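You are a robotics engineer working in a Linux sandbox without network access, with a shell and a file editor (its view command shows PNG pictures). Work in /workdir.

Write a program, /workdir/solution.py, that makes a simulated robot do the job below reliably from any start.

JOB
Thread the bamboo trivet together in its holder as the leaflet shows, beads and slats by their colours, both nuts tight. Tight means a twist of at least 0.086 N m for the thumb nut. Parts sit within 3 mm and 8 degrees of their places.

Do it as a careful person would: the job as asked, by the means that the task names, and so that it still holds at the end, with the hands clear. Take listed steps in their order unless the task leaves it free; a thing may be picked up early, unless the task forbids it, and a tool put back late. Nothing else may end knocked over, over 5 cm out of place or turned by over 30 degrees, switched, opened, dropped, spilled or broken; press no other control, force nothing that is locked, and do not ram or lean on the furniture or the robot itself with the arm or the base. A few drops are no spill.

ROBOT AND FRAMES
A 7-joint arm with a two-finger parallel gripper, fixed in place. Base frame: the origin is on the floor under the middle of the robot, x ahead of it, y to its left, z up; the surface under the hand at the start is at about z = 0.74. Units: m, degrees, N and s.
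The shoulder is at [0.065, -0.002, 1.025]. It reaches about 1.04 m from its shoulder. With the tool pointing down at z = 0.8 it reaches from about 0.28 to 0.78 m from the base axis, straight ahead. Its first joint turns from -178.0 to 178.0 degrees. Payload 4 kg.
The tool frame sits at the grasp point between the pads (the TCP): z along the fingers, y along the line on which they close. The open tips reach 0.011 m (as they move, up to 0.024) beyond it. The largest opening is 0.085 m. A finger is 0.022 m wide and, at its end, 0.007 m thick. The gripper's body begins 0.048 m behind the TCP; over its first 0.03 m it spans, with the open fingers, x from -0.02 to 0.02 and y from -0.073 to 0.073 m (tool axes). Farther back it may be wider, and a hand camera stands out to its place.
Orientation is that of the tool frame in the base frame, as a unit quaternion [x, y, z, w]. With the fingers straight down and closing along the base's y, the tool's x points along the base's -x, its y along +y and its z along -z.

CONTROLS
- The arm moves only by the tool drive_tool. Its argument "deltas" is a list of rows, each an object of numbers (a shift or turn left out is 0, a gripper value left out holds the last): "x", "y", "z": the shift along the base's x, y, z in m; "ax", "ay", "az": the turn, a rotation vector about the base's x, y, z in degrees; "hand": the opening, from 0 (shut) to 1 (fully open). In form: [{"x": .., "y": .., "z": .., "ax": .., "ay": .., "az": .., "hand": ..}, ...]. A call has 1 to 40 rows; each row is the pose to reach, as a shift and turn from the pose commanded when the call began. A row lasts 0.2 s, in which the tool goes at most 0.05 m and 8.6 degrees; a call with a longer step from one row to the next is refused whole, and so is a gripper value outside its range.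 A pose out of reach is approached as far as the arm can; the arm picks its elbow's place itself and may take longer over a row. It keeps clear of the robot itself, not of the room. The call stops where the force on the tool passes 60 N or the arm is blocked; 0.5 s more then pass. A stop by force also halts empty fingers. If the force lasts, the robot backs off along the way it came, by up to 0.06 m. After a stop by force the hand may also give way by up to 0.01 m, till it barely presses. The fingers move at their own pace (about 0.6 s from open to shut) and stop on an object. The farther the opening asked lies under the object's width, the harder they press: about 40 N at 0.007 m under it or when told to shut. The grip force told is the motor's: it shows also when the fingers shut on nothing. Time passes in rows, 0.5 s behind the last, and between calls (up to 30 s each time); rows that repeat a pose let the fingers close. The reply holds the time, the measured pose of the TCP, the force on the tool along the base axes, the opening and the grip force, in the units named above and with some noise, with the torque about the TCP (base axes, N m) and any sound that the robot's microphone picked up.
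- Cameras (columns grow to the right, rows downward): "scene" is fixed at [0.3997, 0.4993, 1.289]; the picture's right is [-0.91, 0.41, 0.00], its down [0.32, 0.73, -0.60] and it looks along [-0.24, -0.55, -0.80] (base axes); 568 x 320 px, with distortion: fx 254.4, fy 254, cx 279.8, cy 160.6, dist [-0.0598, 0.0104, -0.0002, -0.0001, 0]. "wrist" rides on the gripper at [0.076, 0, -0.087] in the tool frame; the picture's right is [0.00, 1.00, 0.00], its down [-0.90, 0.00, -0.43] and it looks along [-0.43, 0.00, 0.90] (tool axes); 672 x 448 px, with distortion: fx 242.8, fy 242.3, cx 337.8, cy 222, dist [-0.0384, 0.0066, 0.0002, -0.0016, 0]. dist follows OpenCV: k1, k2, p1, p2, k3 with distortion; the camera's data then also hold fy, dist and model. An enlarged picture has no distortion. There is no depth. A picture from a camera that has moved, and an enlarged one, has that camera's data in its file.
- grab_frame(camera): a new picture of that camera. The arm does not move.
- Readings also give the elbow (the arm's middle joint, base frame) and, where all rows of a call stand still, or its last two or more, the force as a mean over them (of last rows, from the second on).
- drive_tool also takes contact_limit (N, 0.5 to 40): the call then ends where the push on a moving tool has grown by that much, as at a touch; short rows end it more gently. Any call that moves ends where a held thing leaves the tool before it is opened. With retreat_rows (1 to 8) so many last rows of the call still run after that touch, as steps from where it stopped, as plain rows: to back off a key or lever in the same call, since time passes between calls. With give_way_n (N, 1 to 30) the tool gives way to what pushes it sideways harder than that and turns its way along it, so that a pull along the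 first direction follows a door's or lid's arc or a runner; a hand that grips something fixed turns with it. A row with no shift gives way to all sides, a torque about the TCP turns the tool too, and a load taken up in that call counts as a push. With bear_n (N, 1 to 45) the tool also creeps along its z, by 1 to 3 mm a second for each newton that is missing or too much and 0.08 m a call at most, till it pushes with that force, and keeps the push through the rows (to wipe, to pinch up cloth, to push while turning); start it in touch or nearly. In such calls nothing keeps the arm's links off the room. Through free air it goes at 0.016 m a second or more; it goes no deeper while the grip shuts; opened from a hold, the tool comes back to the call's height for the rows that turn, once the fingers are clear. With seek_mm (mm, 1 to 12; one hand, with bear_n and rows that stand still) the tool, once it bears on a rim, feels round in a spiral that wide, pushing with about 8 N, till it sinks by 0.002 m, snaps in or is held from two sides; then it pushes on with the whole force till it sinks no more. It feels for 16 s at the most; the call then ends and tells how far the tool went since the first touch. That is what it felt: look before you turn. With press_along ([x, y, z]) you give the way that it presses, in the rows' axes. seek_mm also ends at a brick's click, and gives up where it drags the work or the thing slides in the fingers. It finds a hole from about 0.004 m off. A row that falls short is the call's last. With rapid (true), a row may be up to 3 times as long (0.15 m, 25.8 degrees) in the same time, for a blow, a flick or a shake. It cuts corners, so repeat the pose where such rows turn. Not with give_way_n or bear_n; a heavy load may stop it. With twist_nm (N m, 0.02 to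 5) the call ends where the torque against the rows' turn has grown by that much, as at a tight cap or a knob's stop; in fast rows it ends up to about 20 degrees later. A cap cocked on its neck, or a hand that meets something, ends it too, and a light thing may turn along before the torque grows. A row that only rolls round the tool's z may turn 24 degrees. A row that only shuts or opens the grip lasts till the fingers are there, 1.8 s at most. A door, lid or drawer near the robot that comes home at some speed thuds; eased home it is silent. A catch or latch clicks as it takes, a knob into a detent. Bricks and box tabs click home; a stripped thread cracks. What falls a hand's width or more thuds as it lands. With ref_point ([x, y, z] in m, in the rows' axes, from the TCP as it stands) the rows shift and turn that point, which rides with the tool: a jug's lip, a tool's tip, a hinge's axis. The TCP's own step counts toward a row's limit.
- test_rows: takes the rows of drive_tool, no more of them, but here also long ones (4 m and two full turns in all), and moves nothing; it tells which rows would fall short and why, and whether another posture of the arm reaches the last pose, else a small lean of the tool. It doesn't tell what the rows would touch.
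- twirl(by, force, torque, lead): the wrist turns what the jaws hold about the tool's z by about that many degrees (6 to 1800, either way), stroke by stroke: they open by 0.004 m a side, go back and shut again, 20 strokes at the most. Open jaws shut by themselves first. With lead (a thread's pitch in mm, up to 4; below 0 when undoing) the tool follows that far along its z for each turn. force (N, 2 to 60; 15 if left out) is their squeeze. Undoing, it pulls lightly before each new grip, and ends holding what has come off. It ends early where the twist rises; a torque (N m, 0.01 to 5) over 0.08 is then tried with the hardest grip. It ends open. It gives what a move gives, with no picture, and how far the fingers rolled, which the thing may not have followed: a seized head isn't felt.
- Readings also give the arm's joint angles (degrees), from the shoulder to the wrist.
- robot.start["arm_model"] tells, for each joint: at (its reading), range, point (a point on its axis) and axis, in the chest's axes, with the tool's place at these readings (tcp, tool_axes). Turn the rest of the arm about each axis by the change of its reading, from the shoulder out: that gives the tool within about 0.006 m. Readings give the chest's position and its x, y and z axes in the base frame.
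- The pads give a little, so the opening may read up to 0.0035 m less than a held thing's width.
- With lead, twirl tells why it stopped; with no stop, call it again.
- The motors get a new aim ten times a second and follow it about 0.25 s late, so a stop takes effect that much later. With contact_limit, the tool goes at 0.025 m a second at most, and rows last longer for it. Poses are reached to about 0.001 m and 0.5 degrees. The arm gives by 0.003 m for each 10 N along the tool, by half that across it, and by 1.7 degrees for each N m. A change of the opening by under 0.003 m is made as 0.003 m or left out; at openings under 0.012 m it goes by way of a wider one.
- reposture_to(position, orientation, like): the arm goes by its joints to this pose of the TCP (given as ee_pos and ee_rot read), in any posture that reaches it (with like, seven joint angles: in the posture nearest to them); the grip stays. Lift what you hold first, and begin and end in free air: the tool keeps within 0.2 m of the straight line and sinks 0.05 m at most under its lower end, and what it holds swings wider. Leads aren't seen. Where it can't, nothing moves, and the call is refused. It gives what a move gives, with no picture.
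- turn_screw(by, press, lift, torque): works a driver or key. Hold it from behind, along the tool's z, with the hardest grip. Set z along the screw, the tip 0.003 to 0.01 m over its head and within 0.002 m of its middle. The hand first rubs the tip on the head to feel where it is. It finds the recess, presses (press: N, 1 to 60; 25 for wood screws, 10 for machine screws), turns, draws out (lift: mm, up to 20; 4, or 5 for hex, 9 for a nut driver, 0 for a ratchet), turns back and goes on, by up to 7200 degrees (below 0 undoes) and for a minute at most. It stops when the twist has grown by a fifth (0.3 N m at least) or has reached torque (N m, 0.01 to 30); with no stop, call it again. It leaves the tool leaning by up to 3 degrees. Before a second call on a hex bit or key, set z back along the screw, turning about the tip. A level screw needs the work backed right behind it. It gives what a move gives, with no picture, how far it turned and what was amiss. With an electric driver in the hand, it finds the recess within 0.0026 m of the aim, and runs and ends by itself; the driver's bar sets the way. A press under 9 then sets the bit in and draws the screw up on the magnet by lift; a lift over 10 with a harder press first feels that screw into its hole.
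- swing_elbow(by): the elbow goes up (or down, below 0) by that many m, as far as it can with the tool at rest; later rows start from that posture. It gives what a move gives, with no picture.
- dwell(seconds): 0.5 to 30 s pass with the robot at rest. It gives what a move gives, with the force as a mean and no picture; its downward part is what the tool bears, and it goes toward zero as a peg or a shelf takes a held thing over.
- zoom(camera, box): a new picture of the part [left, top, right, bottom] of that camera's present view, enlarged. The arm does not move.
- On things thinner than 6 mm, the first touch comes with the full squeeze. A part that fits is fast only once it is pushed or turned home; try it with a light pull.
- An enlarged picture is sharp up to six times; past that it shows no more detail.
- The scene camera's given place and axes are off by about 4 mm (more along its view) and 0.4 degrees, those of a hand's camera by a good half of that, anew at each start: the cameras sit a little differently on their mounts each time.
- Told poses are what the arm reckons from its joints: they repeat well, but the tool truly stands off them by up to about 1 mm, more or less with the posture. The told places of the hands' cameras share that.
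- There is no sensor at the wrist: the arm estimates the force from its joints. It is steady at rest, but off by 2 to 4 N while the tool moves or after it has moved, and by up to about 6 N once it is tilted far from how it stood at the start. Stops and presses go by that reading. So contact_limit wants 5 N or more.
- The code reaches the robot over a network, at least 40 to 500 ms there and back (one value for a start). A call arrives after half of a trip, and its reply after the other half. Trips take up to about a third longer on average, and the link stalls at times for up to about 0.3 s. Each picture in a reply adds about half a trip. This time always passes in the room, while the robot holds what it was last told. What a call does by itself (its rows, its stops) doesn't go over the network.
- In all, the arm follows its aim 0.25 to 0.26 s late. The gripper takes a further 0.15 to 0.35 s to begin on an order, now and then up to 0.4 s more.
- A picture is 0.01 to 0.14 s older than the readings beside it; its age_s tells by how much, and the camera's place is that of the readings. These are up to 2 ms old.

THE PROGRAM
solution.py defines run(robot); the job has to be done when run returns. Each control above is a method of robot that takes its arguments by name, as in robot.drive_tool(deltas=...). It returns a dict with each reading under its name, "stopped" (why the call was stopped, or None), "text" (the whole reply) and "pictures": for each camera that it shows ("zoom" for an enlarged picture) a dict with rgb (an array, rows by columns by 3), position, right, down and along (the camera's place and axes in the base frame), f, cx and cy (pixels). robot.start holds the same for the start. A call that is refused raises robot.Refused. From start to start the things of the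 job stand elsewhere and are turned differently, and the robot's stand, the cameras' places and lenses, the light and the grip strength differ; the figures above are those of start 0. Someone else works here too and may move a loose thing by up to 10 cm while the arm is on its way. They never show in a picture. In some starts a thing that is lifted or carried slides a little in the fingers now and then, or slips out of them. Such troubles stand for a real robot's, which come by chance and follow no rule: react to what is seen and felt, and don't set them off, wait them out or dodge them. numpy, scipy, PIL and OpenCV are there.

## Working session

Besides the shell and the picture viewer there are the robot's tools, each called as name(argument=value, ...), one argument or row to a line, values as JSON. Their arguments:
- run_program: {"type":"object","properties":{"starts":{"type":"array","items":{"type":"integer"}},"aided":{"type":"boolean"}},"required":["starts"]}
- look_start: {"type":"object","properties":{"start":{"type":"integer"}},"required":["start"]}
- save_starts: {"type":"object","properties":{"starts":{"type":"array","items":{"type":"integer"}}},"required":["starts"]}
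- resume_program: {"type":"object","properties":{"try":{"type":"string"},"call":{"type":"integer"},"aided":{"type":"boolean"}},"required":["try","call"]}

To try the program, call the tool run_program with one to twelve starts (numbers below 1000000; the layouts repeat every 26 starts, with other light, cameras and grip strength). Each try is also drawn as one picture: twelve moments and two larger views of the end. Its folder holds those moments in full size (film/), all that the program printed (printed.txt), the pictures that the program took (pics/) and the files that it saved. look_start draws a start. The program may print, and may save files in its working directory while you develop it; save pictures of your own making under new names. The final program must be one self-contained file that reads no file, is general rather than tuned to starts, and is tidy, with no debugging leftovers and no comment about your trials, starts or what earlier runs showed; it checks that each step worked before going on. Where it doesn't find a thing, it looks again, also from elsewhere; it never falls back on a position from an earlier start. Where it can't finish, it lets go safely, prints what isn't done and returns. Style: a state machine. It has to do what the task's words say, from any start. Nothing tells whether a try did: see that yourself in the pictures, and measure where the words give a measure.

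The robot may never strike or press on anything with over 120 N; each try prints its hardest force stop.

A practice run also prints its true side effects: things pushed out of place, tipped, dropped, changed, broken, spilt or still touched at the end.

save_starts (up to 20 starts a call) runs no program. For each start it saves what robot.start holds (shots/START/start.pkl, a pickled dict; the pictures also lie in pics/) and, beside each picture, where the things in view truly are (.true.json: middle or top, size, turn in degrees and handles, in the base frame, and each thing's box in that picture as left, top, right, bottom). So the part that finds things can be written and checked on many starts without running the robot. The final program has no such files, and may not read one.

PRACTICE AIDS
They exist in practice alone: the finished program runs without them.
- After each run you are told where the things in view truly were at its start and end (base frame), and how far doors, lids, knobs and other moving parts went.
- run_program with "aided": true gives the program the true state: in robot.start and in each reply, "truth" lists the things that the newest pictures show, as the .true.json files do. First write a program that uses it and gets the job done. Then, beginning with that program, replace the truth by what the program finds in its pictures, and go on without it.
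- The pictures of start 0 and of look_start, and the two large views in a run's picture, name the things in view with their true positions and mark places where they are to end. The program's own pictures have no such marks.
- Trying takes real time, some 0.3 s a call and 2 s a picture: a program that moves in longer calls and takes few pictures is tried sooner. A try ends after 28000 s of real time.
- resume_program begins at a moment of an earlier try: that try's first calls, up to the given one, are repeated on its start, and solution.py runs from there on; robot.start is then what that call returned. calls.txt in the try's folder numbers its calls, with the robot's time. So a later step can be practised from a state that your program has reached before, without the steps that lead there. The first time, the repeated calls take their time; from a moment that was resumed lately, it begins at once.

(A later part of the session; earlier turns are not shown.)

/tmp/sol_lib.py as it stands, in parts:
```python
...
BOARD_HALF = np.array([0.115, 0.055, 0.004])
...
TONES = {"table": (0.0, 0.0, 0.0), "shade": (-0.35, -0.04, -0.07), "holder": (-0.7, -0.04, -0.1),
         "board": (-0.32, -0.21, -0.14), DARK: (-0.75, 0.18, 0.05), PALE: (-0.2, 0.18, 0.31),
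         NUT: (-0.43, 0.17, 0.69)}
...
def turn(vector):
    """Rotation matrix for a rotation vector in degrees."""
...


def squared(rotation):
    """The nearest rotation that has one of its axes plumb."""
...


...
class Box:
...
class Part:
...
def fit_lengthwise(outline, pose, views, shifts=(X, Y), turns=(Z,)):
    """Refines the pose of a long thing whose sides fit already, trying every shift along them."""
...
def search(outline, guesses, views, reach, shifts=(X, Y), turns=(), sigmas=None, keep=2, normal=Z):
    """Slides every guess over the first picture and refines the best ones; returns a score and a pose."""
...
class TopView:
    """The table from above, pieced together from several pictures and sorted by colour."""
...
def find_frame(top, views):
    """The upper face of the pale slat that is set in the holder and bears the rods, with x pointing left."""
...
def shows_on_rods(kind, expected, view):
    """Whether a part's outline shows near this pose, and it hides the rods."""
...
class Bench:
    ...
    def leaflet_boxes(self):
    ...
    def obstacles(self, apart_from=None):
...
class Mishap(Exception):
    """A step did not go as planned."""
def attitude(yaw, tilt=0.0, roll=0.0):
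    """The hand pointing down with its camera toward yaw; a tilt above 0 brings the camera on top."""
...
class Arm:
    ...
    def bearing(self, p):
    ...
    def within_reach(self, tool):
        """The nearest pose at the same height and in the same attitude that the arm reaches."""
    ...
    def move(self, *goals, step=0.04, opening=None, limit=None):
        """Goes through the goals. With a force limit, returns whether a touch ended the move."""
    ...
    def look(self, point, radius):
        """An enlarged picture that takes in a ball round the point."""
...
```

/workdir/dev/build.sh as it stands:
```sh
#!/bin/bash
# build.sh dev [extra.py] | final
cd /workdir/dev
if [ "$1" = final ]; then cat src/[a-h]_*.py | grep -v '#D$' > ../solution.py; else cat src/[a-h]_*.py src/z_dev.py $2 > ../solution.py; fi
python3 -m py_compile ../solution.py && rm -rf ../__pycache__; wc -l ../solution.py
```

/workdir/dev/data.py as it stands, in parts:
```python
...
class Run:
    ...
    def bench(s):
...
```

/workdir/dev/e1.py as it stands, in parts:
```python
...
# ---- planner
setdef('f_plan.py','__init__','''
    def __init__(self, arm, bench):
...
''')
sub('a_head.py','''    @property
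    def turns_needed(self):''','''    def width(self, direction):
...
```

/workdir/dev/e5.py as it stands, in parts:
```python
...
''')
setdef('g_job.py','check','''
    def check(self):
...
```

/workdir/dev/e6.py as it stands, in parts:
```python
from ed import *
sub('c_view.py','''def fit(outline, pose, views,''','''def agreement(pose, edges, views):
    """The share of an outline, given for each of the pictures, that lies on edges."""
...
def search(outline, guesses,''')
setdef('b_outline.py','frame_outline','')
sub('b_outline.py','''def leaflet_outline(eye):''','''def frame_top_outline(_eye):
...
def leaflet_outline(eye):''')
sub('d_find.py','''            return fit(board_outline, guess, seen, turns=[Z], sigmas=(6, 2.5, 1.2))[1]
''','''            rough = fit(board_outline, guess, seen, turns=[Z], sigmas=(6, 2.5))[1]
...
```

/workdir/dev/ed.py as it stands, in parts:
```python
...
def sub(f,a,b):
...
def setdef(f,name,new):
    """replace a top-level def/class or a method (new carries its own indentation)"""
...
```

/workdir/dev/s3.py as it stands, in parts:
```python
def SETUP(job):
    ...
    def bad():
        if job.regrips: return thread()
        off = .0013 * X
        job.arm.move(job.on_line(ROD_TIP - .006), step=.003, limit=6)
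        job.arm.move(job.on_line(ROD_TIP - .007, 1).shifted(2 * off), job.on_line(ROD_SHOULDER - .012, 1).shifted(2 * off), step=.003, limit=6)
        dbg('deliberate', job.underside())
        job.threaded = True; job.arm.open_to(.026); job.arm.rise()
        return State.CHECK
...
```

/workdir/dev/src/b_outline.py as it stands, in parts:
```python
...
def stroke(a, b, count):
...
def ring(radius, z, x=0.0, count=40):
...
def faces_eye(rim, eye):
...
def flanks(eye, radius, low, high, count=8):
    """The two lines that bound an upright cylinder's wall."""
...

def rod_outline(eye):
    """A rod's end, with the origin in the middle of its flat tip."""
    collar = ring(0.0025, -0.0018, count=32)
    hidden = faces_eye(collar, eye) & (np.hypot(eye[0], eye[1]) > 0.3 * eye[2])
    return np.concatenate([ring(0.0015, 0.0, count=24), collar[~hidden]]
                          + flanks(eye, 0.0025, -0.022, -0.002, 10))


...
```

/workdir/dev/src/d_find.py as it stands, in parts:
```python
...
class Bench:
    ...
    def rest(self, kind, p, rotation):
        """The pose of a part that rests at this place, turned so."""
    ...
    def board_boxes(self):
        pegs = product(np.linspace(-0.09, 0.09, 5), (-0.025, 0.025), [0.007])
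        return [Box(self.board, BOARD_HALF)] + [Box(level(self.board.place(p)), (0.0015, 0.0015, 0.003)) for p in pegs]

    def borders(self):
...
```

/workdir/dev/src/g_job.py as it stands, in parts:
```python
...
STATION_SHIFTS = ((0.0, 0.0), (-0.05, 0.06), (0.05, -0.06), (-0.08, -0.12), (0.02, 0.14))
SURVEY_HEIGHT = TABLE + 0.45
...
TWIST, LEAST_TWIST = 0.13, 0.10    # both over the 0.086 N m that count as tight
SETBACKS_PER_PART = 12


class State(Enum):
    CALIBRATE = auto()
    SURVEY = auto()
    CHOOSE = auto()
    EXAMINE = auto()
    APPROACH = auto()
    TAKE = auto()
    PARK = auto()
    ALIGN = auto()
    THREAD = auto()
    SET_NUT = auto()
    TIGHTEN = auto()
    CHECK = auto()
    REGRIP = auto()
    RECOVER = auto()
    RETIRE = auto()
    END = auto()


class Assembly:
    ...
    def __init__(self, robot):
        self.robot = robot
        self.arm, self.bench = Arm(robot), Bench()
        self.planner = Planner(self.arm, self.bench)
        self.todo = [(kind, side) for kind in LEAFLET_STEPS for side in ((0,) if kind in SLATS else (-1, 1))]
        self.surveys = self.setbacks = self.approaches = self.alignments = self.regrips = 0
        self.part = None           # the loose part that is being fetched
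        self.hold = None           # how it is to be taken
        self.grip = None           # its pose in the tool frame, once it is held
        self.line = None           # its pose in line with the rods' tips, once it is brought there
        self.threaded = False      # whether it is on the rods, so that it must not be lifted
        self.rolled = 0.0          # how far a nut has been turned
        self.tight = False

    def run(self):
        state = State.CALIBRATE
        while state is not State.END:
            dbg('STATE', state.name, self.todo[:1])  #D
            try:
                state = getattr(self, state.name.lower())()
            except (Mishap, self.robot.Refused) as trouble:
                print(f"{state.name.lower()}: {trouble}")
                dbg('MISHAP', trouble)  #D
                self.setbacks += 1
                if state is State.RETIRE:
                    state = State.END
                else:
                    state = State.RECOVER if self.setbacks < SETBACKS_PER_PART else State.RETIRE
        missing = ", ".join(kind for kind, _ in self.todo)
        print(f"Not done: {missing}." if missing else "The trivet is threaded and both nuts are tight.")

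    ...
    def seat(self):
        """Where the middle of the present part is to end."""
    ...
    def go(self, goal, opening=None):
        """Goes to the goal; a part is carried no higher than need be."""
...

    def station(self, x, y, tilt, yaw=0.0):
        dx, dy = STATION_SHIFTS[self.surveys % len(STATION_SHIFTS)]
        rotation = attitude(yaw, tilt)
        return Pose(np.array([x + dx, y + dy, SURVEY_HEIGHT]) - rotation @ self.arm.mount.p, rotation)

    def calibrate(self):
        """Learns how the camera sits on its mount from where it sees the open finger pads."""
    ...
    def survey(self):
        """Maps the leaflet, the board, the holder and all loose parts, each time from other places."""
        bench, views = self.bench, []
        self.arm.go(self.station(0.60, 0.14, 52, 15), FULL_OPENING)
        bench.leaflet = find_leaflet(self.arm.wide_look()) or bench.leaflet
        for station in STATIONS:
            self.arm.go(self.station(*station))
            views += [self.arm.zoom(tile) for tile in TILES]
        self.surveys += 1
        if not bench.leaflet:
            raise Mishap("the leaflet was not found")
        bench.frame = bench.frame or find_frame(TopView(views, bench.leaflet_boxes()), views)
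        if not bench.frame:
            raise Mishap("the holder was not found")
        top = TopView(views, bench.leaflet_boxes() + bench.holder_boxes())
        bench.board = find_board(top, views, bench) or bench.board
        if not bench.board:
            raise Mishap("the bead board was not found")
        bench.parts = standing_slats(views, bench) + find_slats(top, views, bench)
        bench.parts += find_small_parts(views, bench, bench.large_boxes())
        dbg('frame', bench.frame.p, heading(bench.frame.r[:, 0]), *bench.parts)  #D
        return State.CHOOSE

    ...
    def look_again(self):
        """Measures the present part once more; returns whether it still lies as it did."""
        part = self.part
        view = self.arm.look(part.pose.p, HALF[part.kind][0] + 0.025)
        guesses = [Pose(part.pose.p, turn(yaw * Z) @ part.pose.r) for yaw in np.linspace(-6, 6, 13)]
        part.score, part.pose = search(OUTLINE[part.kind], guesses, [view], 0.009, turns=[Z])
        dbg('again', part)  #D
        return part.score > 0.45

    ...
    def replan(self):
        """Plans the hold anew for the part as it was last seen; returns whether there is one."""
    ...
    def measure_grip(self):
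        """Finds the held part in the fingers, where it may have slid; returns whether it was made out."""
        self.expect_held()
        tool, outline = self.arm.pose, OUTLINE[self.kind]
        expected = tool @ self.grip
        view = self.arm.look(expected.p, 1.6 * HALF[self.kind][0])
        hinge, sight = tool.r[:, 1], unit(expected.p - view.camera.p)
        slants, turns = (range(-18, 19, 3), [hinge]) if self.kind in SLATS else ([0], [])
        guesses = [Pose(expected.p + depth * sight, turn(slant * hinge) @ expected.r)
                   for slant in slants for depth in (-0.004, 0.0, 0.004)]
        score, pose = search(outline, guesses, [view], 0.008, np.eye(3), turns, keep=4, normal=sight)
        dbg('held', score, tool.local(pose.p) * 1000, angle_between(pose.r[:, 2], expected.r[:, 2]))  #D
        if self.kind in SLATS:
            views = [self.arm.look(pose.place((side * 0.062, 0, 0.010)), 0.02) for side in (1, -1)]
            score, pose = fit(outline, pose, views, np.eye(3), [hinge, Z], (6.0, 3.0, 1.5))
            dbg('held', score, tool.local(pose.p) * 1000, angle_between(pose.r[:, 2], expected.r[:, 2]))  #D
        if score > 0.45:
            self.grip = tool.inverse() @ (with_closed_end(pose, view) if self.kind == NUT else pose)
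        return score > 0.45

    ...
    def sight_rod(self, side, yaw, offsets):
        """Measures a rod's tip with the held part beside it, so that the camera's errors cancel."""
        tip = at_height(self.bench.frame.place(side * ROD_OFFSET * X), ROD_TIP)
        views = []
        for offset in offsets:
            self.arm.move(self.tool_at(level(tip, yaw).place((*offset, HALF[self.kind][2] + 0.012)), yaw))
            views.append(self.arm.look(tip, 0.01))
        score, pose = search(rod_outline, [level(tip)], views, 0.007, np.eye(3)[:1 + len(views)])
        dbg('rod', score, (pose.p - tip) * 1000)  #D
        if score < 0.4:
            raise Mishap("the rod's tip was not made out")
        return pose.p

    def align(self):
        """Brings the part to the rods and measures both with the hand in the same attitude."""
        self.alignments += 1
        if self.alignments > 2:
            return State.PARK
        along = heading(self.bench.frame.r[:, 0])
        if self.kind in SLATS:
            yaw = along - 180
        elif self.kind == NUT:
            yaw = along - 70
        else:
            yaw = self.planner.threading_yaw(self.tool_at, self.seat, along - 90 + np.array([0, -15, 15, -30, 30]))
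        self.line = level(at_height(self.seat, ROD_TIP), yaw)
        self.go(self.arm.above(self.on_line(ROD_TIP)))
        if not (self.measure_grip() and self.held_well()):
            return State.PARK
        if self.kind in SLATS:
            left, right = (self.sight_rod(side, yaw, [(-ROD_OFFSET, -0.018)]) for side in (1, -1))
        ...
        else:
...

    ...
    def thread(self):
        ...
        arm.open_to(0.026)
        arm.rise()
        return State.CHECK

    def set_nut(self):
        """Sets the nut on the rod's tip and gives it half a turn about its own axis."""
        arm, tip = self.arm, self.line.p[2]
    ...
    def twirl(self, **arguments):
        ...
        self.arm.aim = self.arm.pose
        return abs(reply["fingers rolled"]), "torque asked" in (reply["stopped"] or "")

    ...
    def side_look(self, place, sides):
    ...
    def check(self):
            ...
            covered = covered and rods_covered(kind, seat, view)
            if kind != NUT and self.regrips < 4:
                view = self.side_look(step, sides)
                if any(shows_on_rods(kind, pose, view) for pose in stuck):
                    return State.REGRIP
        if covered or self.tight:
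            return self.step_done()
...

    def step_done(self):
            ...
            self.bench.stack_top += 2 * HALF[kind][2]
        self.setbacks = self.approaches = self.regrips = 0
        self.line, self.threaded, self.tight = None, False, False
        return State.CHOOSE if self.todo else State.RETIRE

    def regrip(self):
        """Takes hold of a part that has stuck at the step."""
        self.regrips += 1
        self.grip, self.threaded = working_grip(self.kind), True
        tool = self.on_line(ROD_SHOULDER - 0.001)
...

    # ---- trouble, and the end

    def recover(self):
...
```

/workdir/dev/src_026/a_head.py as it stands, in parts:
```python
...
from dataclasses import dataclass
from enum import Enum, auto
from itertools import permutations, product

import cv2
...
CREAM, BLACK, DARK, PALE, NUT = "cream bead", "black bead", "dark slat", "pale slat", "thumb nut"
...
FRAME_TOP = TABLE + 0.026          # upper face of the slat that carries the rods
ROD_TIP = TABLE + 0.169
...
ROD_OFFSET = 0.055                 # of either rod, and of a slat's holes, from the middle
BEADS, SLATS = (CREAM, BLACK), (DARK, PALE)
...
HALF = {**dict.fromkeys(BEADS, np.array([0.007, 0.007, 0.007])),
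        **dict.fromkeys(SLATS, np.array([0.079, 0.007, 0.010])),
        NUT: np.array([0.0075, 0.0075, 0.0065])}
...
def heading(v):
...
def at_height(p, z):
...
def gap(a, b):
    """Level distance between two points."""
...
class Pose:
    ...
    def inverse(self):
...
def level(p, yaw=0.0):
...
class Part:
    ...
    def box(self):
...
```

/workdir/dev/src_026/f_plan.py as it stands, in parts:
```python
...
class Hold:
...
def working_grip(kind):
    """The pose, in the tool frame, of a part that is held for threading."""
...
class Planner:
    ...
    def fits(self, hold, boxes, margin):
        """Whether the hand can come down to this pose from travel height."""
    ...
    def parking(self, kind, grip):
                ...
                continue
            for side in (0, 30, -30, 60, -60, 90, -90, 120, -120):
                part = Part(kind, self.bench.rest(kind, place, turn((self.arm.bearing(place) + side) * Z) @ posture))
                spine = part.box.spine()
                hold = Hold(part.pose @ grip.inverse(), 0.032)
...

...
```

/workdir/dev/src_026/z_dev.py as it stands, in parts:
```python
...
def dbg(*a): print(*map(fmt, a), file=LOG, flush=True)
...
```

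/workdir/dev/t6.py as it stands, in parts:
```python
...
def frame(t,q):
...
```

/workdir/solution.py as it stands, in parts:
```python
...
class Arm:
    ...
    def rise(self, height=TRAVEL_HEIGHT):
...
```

```bash
cd /workdir/dev; cp -r src src_027pre; python3 - <<'E'
from ed import *
sub('a_head.py','from enum import Enum, auto\n','from enum import Enum, auto\nfrom functools import partial\n')
setdef('b_outline.py','rod_outline','''
def rod_outline(eye, length):
    """This much of a rod's end, with the origin in the middle of its flat tip."""
    collar = ring(0.0025, -0.0018, count=32)
    hidden = faces_eye(collar, eye) & (np.hypot(eye[0], eye[1]) > 0.3 * eye[2])
    wall = flanks(eye, 0.0025, -length, -0.002, 10)
    return np.concatenate([ring(0.0015, 0.0, count=24), collar[~hidden]] + wall)
''')
f='g_job.py'
sub(f,"    REGRIP = auto()\n","    REGRIP = auto()\n    PRESS = auto()\n")
sub(f,"self.alignments = self.regrips = 0","self.alignments = self.mendings = 0")
sub(f,"self.approaches = self.regrips = 0\n        self.line","self.approaches = self.mendings = 0\n        self.line")
sub(f,"        self.regrips += 1\n","        self.mendings += 1\n")
setdef(f,'station','''
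    def station(self, x, y, tilt, yaw=0.0):
        dx, dy = STATION_SHIFTS[self.surveys % len(STATION_SHIFTS)]
        eye, rotation = np.array([x + dx, y + dy, SURVEY_HEIGHT]), attitude(yaw, tilt)
        return self.arm.within_reach(Pose(eye - rotation @ self.arm.mount.p, rotation))
''')
sub(f,"""        bench.frame = bench.frame or find_frame(TopView(views, bench.leaflet_boxes()), views)
""","""        if bench.stack_top < FRAME_TOP + 0.02:
            bench.frame = find_frame(TopView(views, bench.leaflet_boxes()), views) or bench.frame
""")
sub(f,"""        dbg('again', part)  #D
""","""        if part.kind in SLATS and not part.turns_needed:
            part.score, part.pose = fit_lengthwise(slat_outline, part.pose, [view])
        dbg('again', part)  #D
""")
sub(f,"""        if self.kind in SLATS:
            views = [self.arm.look(pose.place""","""        if self.kind in SLATS:
            pose = fit_lengthwise(outline, pose, [view], np.eye(3), [hinge])[1]
            views = [self.arm.look(pose.place""")
sub(f,"""        self.line = None
        return State.CHOOSE
""","""        self.line = None
        return State.SURVEY if self.alignments > 2 else State.CHOOSE
""")
sub(f,"""        score, pose = search(rod_outline, [level(tip)], views, 0.007, np.eye(3)[:1 + len(views)])
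""","""        outline = partial(rod_outline, length=min(0.022, ROD_TIP - self.bench.stack_top - 0.0005))
        heights, shifts = (np.linspace(-0.003, 0.0045, 6), (X, Y, Z)) if len(views) > 1 else ([0], (X, Y))
        score, pose = search(outline, [level(tip + up * Z) for up in heights], views, 0.007, shifts, keep=6)
""")
sub(f,"        if score < 0.4:\n            raise Mishap(\"the rod's","        if score < 0.45:\n            raise Mishap(\"the rod's")
sub(f,"""            yaw = along - 70
        else:
            yaw = self.planner.threading_yaw(self.tool_at, self.seat, along - 90 + np.array([0, -15, 15, -30, 30]))
""","""            yaw = along - 70 + 15 * (self.setbacks % 3)
        else:
            yaw = self.planner.threading_yaw(self.grip, self.seat, self.setbacks)
""")
setdef('f_plan.py','threading_yaw','''
    def threading_yaw(self, grip, seat, attempt):
        """A heading with room for the hand from the rod's tip down to the seat; it varies with the attempt."""
        boxes = [box for box in self.bench.obstacles() if gap(box.pose.p, seat) > 0.06]
        yaws = heading(self.bench.frame.r[:, 0]) - 90 + np.roll([0, -15, 15, -30, 30], -attempt)
        for yaw in yaws:
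            tools = [level(at_height(seat, z), yaw) @ grip.inverse() for z in (seat[2], ROD_TIP)]
            if all(self.fits(Hold(tool, 0.026), boxes, 0.002) for tool in tools):
                return yaw
        return yaws[0]
''')
sub(f,"""            if kind != NUT and self.regrips < 4:
                view = self.side_look(step, sides)
                if any(shows_on_rods(kind, pose, view) for pose in stuck):
                    return State.REGRIP
""","""            if kind != NUT and self.mendings < 4:
                view = self.side_look(step, sides)
                if any(shows_on_rods(kind, pose, view) for pose in stuck):
                    return State.REGRIP
                if kind in SLATS and self.threaded and self.mendings < 3:
                    return State.PRESS
""")
sub(f,"""    # ---- trouble, and the end
""",'''    def press(self):
        """Frees a cocked slat by pushing each end down in turn, with the fingertips astride the rod."""
        self.mendings += 1
        grip, top = working_grip(CREAM), self.seat[2] + HALF[self.kind][2]
        for side in (1, -1):
            place = at_height(self.bench.frame.place(side * ROD_OFFSET * X), top + 0.005)
            yaw = self.planner.threading_yaw(grip, place, self.setbacks)
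            over, down = (level(p, yaw) @ grip.inverse() for p in (at_height(place, ROD_TIP + 0.03), place))
            self.go(over, 0.016)
            self.arm.move(down, step=0.005, limit=10)
            dbg('pressed', (self.arm.pose.p[2] - down.p[2]) * 1000)  #D
            self.arm.move(over, step=0.02)
        return State.CHECK

    # ---- trouble, and the end
''')
E
grep -n "NEXT" s4.py src/*; sed -i 's/job.regrips/job.mendings/' s3.py
python3 mk.py 026_start19 2 CHECK 'job.threaded = True; job.todo = job.todo[:1]'; ./build.sh dev r.py; ls ../runs | tail -3; sed -n 98,102p ../runs/026_start19/calls.txt | cut -c1-150
```

```text
s4.py:6:            dbg('NEXT', job.kind)
1626 ../solution.py
026_start24
026_start25
026_start5
98 207.4 s drive_tool
99 209.2 s drive_tool
100 211.0 s drive_tool
101 216.0 s drive_tool
102 217.6 s drive_tool
```

resume_program(
  try="026_start19",
  call=100,
  aided=true,
)

```text
start 19: the program ran to its end; ended at 260 s after 24 calls; force stops 0; side effects: none; picture: runs/027_start19/film.png
truly, at the start (base frame, m): cream bead middle [0.647, 0.21, 0.747], turned -23.0 degrees; cream bead middle [0.753, -0.002, 0.747], turned 11.0 degrees; dark slat middle [0.604, -0.502, 0.75], turned 64.0 degrees; black bead middle [0.71, 0.188, 0.747], turned 13.0 degrees; black bead middle [0.686, -0.051, 0.747], turned -49.0 degrees; pale slat middle [0.311, -0.356, 0.75], turned -135.0 degrees; cream bead middle [0.608, 0.135, 0.755], turned 110.0 degrees; cream bead middle [0.576, -0.037, 0.747], turned -17.0 degrees; dark slat middle [0.667, -0.265, 0.75], turned 32.0 degrees; black bead middle [0.44, 0.205, 0.747], turned -138.0 degrees; black bead middle [0.617, -0.059, 0.747], turned -27.0 degrees; pale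 slat middle [0.786, -0.416, 0.75], turned -61.0 degrees; thumb nut middle [0.434, 0.07, 0.746], turned 162.0 degrees; thumb nut middle [0.48, 0.059, 0.754], turned -10.0 degrees; bead board middle [0.59, 0.105, 0.747], turned -90.0 degrees; trivet frame middle [0.54, -0.275, 0.827], turned -90.0 degrees
truly, at the end (base frame, m): cream bead middle [0.541, -0.22, 0.773], turned -39.0 degrees; cream bead middle [0.753, -0.002, 0.747], turned 11.0 degrees; dark slat middle [0.604, -0.502, 0.75], turned 64.0 degrees; black bead middle [0.71, 0.188, 0.747], turned 13.0 degrees; black bead middle [0.686, -0.051, 0.747], turned -49.0 degrees; pale slat middle [0.311, -0.356, 0.75], turned -135.0 degrees; cream bead middle [0.54, -0.33, 0.773], turned 99.0 degrees; cream bead middle [0.576, -0.037, 0.747], turned -17.0 degrees; dark slat middle [0.54, -0.275, 0.79], turned -90.0 degrees; black bead middle [0.44, 0.205, 0.747], turned -138.0 degrees; black bead middle [0.617, -0.059, 0.747], turned -27.0 degrees; pale slat middle [0.786, -0.416, 0.75], turned -61.0 degrees; thumb nut middle [0.434, 0.07, 0.746], turned 162.0 degrees; thumb nut middle [0.48, 0.059, 0.754], turned -10.0 degrees; trivet frame middle [0.54, -0.275, 0.827], turned -90.0 degrees
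The trivet is threaded and both nuts are tight.
```

```bash
cd /workdir/dev; python3 lg.py 027_start19 0 30 140; python3 t19.py 027
```

```text
STATE CALIBRATE [(dark slat 0)]
STATE CHECK [(dark slat 0)]
#1 216.4 drive 20 [365.5 -214.2 994.4] [30.1 20.1 0.1] F [1.6 -1.0 -0.5] w 0.0397 0
#2 218 drive 4 [364.7 -214.8 880.7] [30.1 20.0 0.2] F [-0.3 -0.2 1.0] w 0.0397 0.1
#3 zoom
seat 0.3828 0.141 7.479
#4 220 drive 4 [364.9 -214.8 994.4] [30.0 20.1 0.1] F [0.2 -1.1 -0.7] w 0.0397 0.1
#5 222.2 drive 7 [393.6 -194.2 993.5] [0.1 37.1 0.2] F [-1.3 -1.5 -0.8] w 0.0397 0
#6 zoom
seat -0.02564 0.5175 5.143
seat 0.00788 0.6737 4.448
seat -0.004207 0.5661 7.228
STATE PRESS [(dark slat 0)]
#7 225.3 drive 7 [531.5 -220.2 993.7] [0.2 37.1 0.2] F [-1.6 0.0 -0.3] w 0.0157 0
#8 226.5 drive 2 [531.6 -219.7 960.1] [-0.0 36.9 -0.0] F [-0.8 -0.7 0.3] w 0.0157 0
#9 232.3 drive 25 [532.0 -220.5 840.9] [-0.0 37.0 -0.1] F [-1.1 -1.4 0.5] w 0.0157 0
#10 233.8 drive 4 [532.1 -220.3 826.3] [-0.0 37.0 -0.1] F [-0.5 -0.4 1.3] w 0.0157 0.1
pressed 0.2128
#11 236.2 drive 8 [531.3 -220.2 959.9] [-0.0 36.8 -0.1] F [-0.7 -0.2 -1.8] w 0.0157 0
#12 237.4 drive 2 [531.0 -220.3 994.4] [-0.0 36.9 -0.1] F [-0.4 -0.4 -0.2] w 0.0157 0.1
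#13 239.5 drive 6 [532.0 -330.1 994.3] [-0.0 36.9 -0.0] F [-0.6 -0.1 -0.7] w 0.0157 0.1
#14 240.7 drive 2 [531.9 -330.6 959.9] [-0.0 36.9 -0.1] F [-0.3 -0.4 -0.4] w 0.0157 0
#15 246.5 drive 25 [532.0 -329.6 840.8] [-0.0 36.9 -0.0] F [-0.2 -1.1 0.2] w 0.0157 0.2
#16 248 drive 4 [531.6 -329.2 826.4] [-0.0 37.0 -0.1] F [-0.6 -0.1 1.3] w 0.0157 0.1
pressed 0.3128
#17 250.4 drive 8 [531.6 -330.0 960.1] [-0.0 36.8 -0.1] F [-0.4 -0.5 -1.6] w 0.0157 0
STATE CHECK [(dark slat 0)]
#18 251.6 drive 2 [531.5 -330.0 993.8] [-0.0 36.8 -0.1] F [-0.1 -1.1 -1.5] w 0.0157 0.1
#19 254.4 drive 8 [364.4 -215.1 994.0] [30.2 20.0 0.3] F [0.5 -1.1 -0.6] w 0.0397 0.1
#20 256 drive 4 [364.8 -214.2 880.6] [30.2 20.1 0.3] F [0.2 -1.1 1.3] w 0.0397 0.1
#21 zoom
seat 0.717 0.06339 2.687
STATE RETIRE []
#22 258 drive 4 [364.5 -214.6 993.8] [30.2 20.0 0.3] F [1.5 -0.8 -0.5] w 0.0397 0.1
#23 260.1 drive 7 [369.8 -275.4 1024.2] [-0.1 25.0 0.1] F [0.3 -0.4 -1.7] w 0.0397 0

027_start19 p003 218 dark slat [0.54, -0.275, 0.797] 3
027_start19 p006 222 dark slat [0.54, -0.275, 0.797] 3
```

```bash
cd /workdir/dev; python3 - <<'E'
from ed import *
f='g_job.py'
sub(f,"""                if state is State.RETIRE:
                    state = State.END
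                else:
                    state = State.RECOVER if self.setbacks < SETBACKS_PER_PART else State.RETIRE
""","""                state = State.RECOVER if self.setbacks < SETBACKS_PER_PART + TRIES_TO_RETIRE else State.END
""")
sub(f,"SETBACKS_PER_PART = 12\n","SETBACKS_PER_PART = 12\nTRIES_TO_RETIRE = 3\n")
sub(f,"""        arm.rise()
        if arm.holding:
""","""        arm.rise()
        if self.setbacks >= SETBACKS_PER_PART or not self.todo:
            return State.RETIRE
        if arm.holding:
""")
sub(f,'abs(reply["fingers rolled"])','abs(reply.get("fingers rolled", 0))')
E
./build.sh final; awk 'length>116{print FILENAME": "FNR": "length": "$0}' ../solution.py; python3 - <<'E'
import re,ast
s=open('/workdir/solution.py').read();t=ast.parse(s)
names=set()
for n in ast.walk(t):
    if isinstance(n,(ast.FunctionDef,ast.ClassDef)): names.add(n.name)
    if isinstance(n,ast.Name) and isinstance(n.ctx,ast.Store): names.add(n.id)
    if isinstance(n,ast.alias): names.add(n.asname or n.name)
print([n for n in sorted(names) if len(re.findall(r'\b'+re.escape(n)+r'\b',s))<2])
E
python3 -m pyflakes ../solution.py 2>&1 | head
```

```text
1550 ../solution.py
../solution.py: 263: 121:         edges += [stroke((x, y, rear), (x, y, tip - 0.003), 20) for x, y in ((near, outer), (near, strip), (far, inner))]
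../solution.py: 354: 117:         return ends.mean(axis=1), np.column_stack([dy * dy - dx * dx, -2 * dx * dy]) / square[:, None], square ** 0.5
../solution.py: 368: 119:     return np.sort(np.bincount(sectors, lengths * agreement, 8) / (np.bincount(sectors, lengths, 8) + 1e-9))[:4].mean()
../solution.py: 453: 121:         self.colours = np.argmin([np.linalg.norm((tone - t) * (0.25, 1.5, 1.0), axis=2) for t in TONES.values()], axis=0)
../solution.py: 660: 119:         return [Box(self.board, BOARD_HALF)] + [Box(level(self.board.place(p)), (0.0015, 0.0015, 0.003)) for p in pegs]
../solution.py: 1023: 123:         postures = [squared(attitude(0, tilt + quarter) @ grip.r) for quarter in (0, 90, -90) if -50 < tilt + quarter < 70]
../solution.py: 1032: 117:                 part = Part(kind, self.bench.rest(kind, place, turn((self.arm.bearing(place) + side) * Z) @ posture))
../solution.py: 1178: 126:             score, seen = search(pads_outline, guesses, [view], 0.009, np.eye(3), [sight], (2.0, 1.2), 3, view.camera.r[:, 2])
../solution.py: 1216: 117:         self.part = next((part for part in seen if part.kind == self.kind and gap(part.pose.p, place) < 0.011), None)
../solution.py: 1278: 122:             if not self.planner.fits(self.hold, self.bench.obstacles(apart_from=self.part), 0.0005) and not self.replan():
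['__matmul__', 'align', 'approach', 'calibrate', 'check', 'choose', 'examine', 'press', 'recover', 'regrip', 'retire', 'set_nut', 'survey', 'tighten']
python3.13: No module named pyflakes
```

```bash
cd /workdir/dev; grep -c TRIES_TO_RETIRE src/g_job.py; python3 - <<'E'
from ed import *
sub('b_outline.py',"""        edges += [stroke((x, y, rear), (x, y, tip - 0.003), 20) for x, y in ((near, outer), (near, strip), (far, inner))]
""","""        edges += [stroke((x, y, rear), (x, y, tip - 0.003), 20)
                  for x, y in ((near, outer), (near, strip), (far, inner))]
""")
sub('c_view.py',"""        return ends.mean(axis=1), np.column_stack([dy * dy - dx * dx, -2 * dx * dy]) / square[:, None], square ** 0.5
""","""        directions = np.column_stack([dy * dy - dx * dx, -2 * dx * dy]) / square[:, None]
        return ends.mean(axis=1), directions, np.sqrt(square)
""")
sub('c_view.py',"""    return np.sort(np.bincount(sectors, lengths * agreement, 8) / (np.bincount(sectors, lengths, 8) + 1e-9))[:4].mean()
""","""    shares = np.bincount(sectors, lengths * agreement, 8) / (np.bincount(sectors, lengths, 8) + 1e-9)
    return np.sort(shares)[:4].mean()
""")
sub('d_find.py',"""        self.colours = np.argmin([np.linalg.norm((tone - t) * (0.25, 1.5, 1.0), axis=2) for t in TONES.values()], axis=0)
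""","""        misfits = [np.linalg.norm((tone - known) * (0.25, 1.5, 1.0), axis=2) for known in TONES.values()]
        self.colours = np.argmin(misfits, axis=0)
""")
sub('d_find.py',"""        pegs = product(np.linspace(-0.09, 0.09, 5), (-0.025, 0.025), [0.007])
        return [Box(self.board, BOARD_HALF)] + [Box(level(self.board.place(p)), (0.0015, 0.0015, 0.003)) for p in pegs]
""","""        pegs = self.board.place(list(product(np.linspace(-0.09, 0.09, 5), (-0.025, 0.025), [0.007])))
        return [Box(self.board, BOARD_HALF)] + [Box(level(peg), (0.0015, 0.0015, 0.003)) for peg in pegs]
""")
sub('f_plan.py',"""        postures = [squared(attitude(0, tilt + quarter) @ grip.r) for quarter in (0, 90, -90) if -50 < tilt + quarter < 70]
""","""        postures = [squared(attitude(0, new) @ grip.r) for new in (tilt, tilt + 90, tilt - 90) if -50 < new < 70]
""")
sub('f_plan.py',"""            for side in (0, 30, -30, 60, -60, 90, -90, 120, -120):
                part = Part(kind, self.bench.rest(kind, place, turn((self.arm.bearing(place) + side) * Z) @ posture))
""","""            for yaw in self.arm.bearing(place) + np.array([0, 30, -30, 60, -60, 90, -90, 120, -120]):
                part = Part(kind, self.bench.rest(kind, place, turn(yaw * Z) @ posture))
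""")
f='g_job.py'
sub(f,"""            score, seen = search(pads_outline, guesses, [view], 0.009, np.eye(3), [sight], (2.0, 1.2), 3, view.camera.r[:, 2])
""","""            score, seen = search(pads_outline, guesses, [view], 0.009, (X, Y, Z), [sight],
                                 sigmas=(2.0, 1.2), keep=3, normal=view.camera.r[:, 2])
""")
sub(f,"""        self.part = next((part for part in seen if part.kind == self.kind and gap(part.pose.p, place) < 0.011), None)
""","""        matches = (part for part in seen if part.kind == self.kind and gap(part.pose.p, place) < 0.011)
        self.part = next(matches, None)
""")
sub(f,"""            if not self.planner.fits(self.hold, self.bench.obstacles(apart_from=self.part), 0.0005) and not self.replan():
""","""            boxes = self.bench.obstacles(apart_from=self.part)
            if not self.planner.fits(self.hold, boxes, 0.0005) and not self.replan():
""")
s=open('src/g_job.py').read().replace('np.eye(3)','(X, Y, Z)');open('src/g_job.py','w').write(s)
E
./build.sh dev s1.py
```

```text
2
1618 ../solution.py
```

```bash
cd /workdir/dev; ./build.sh dev; cp -r src src_028
```

```text
1617 ../solution.py
```

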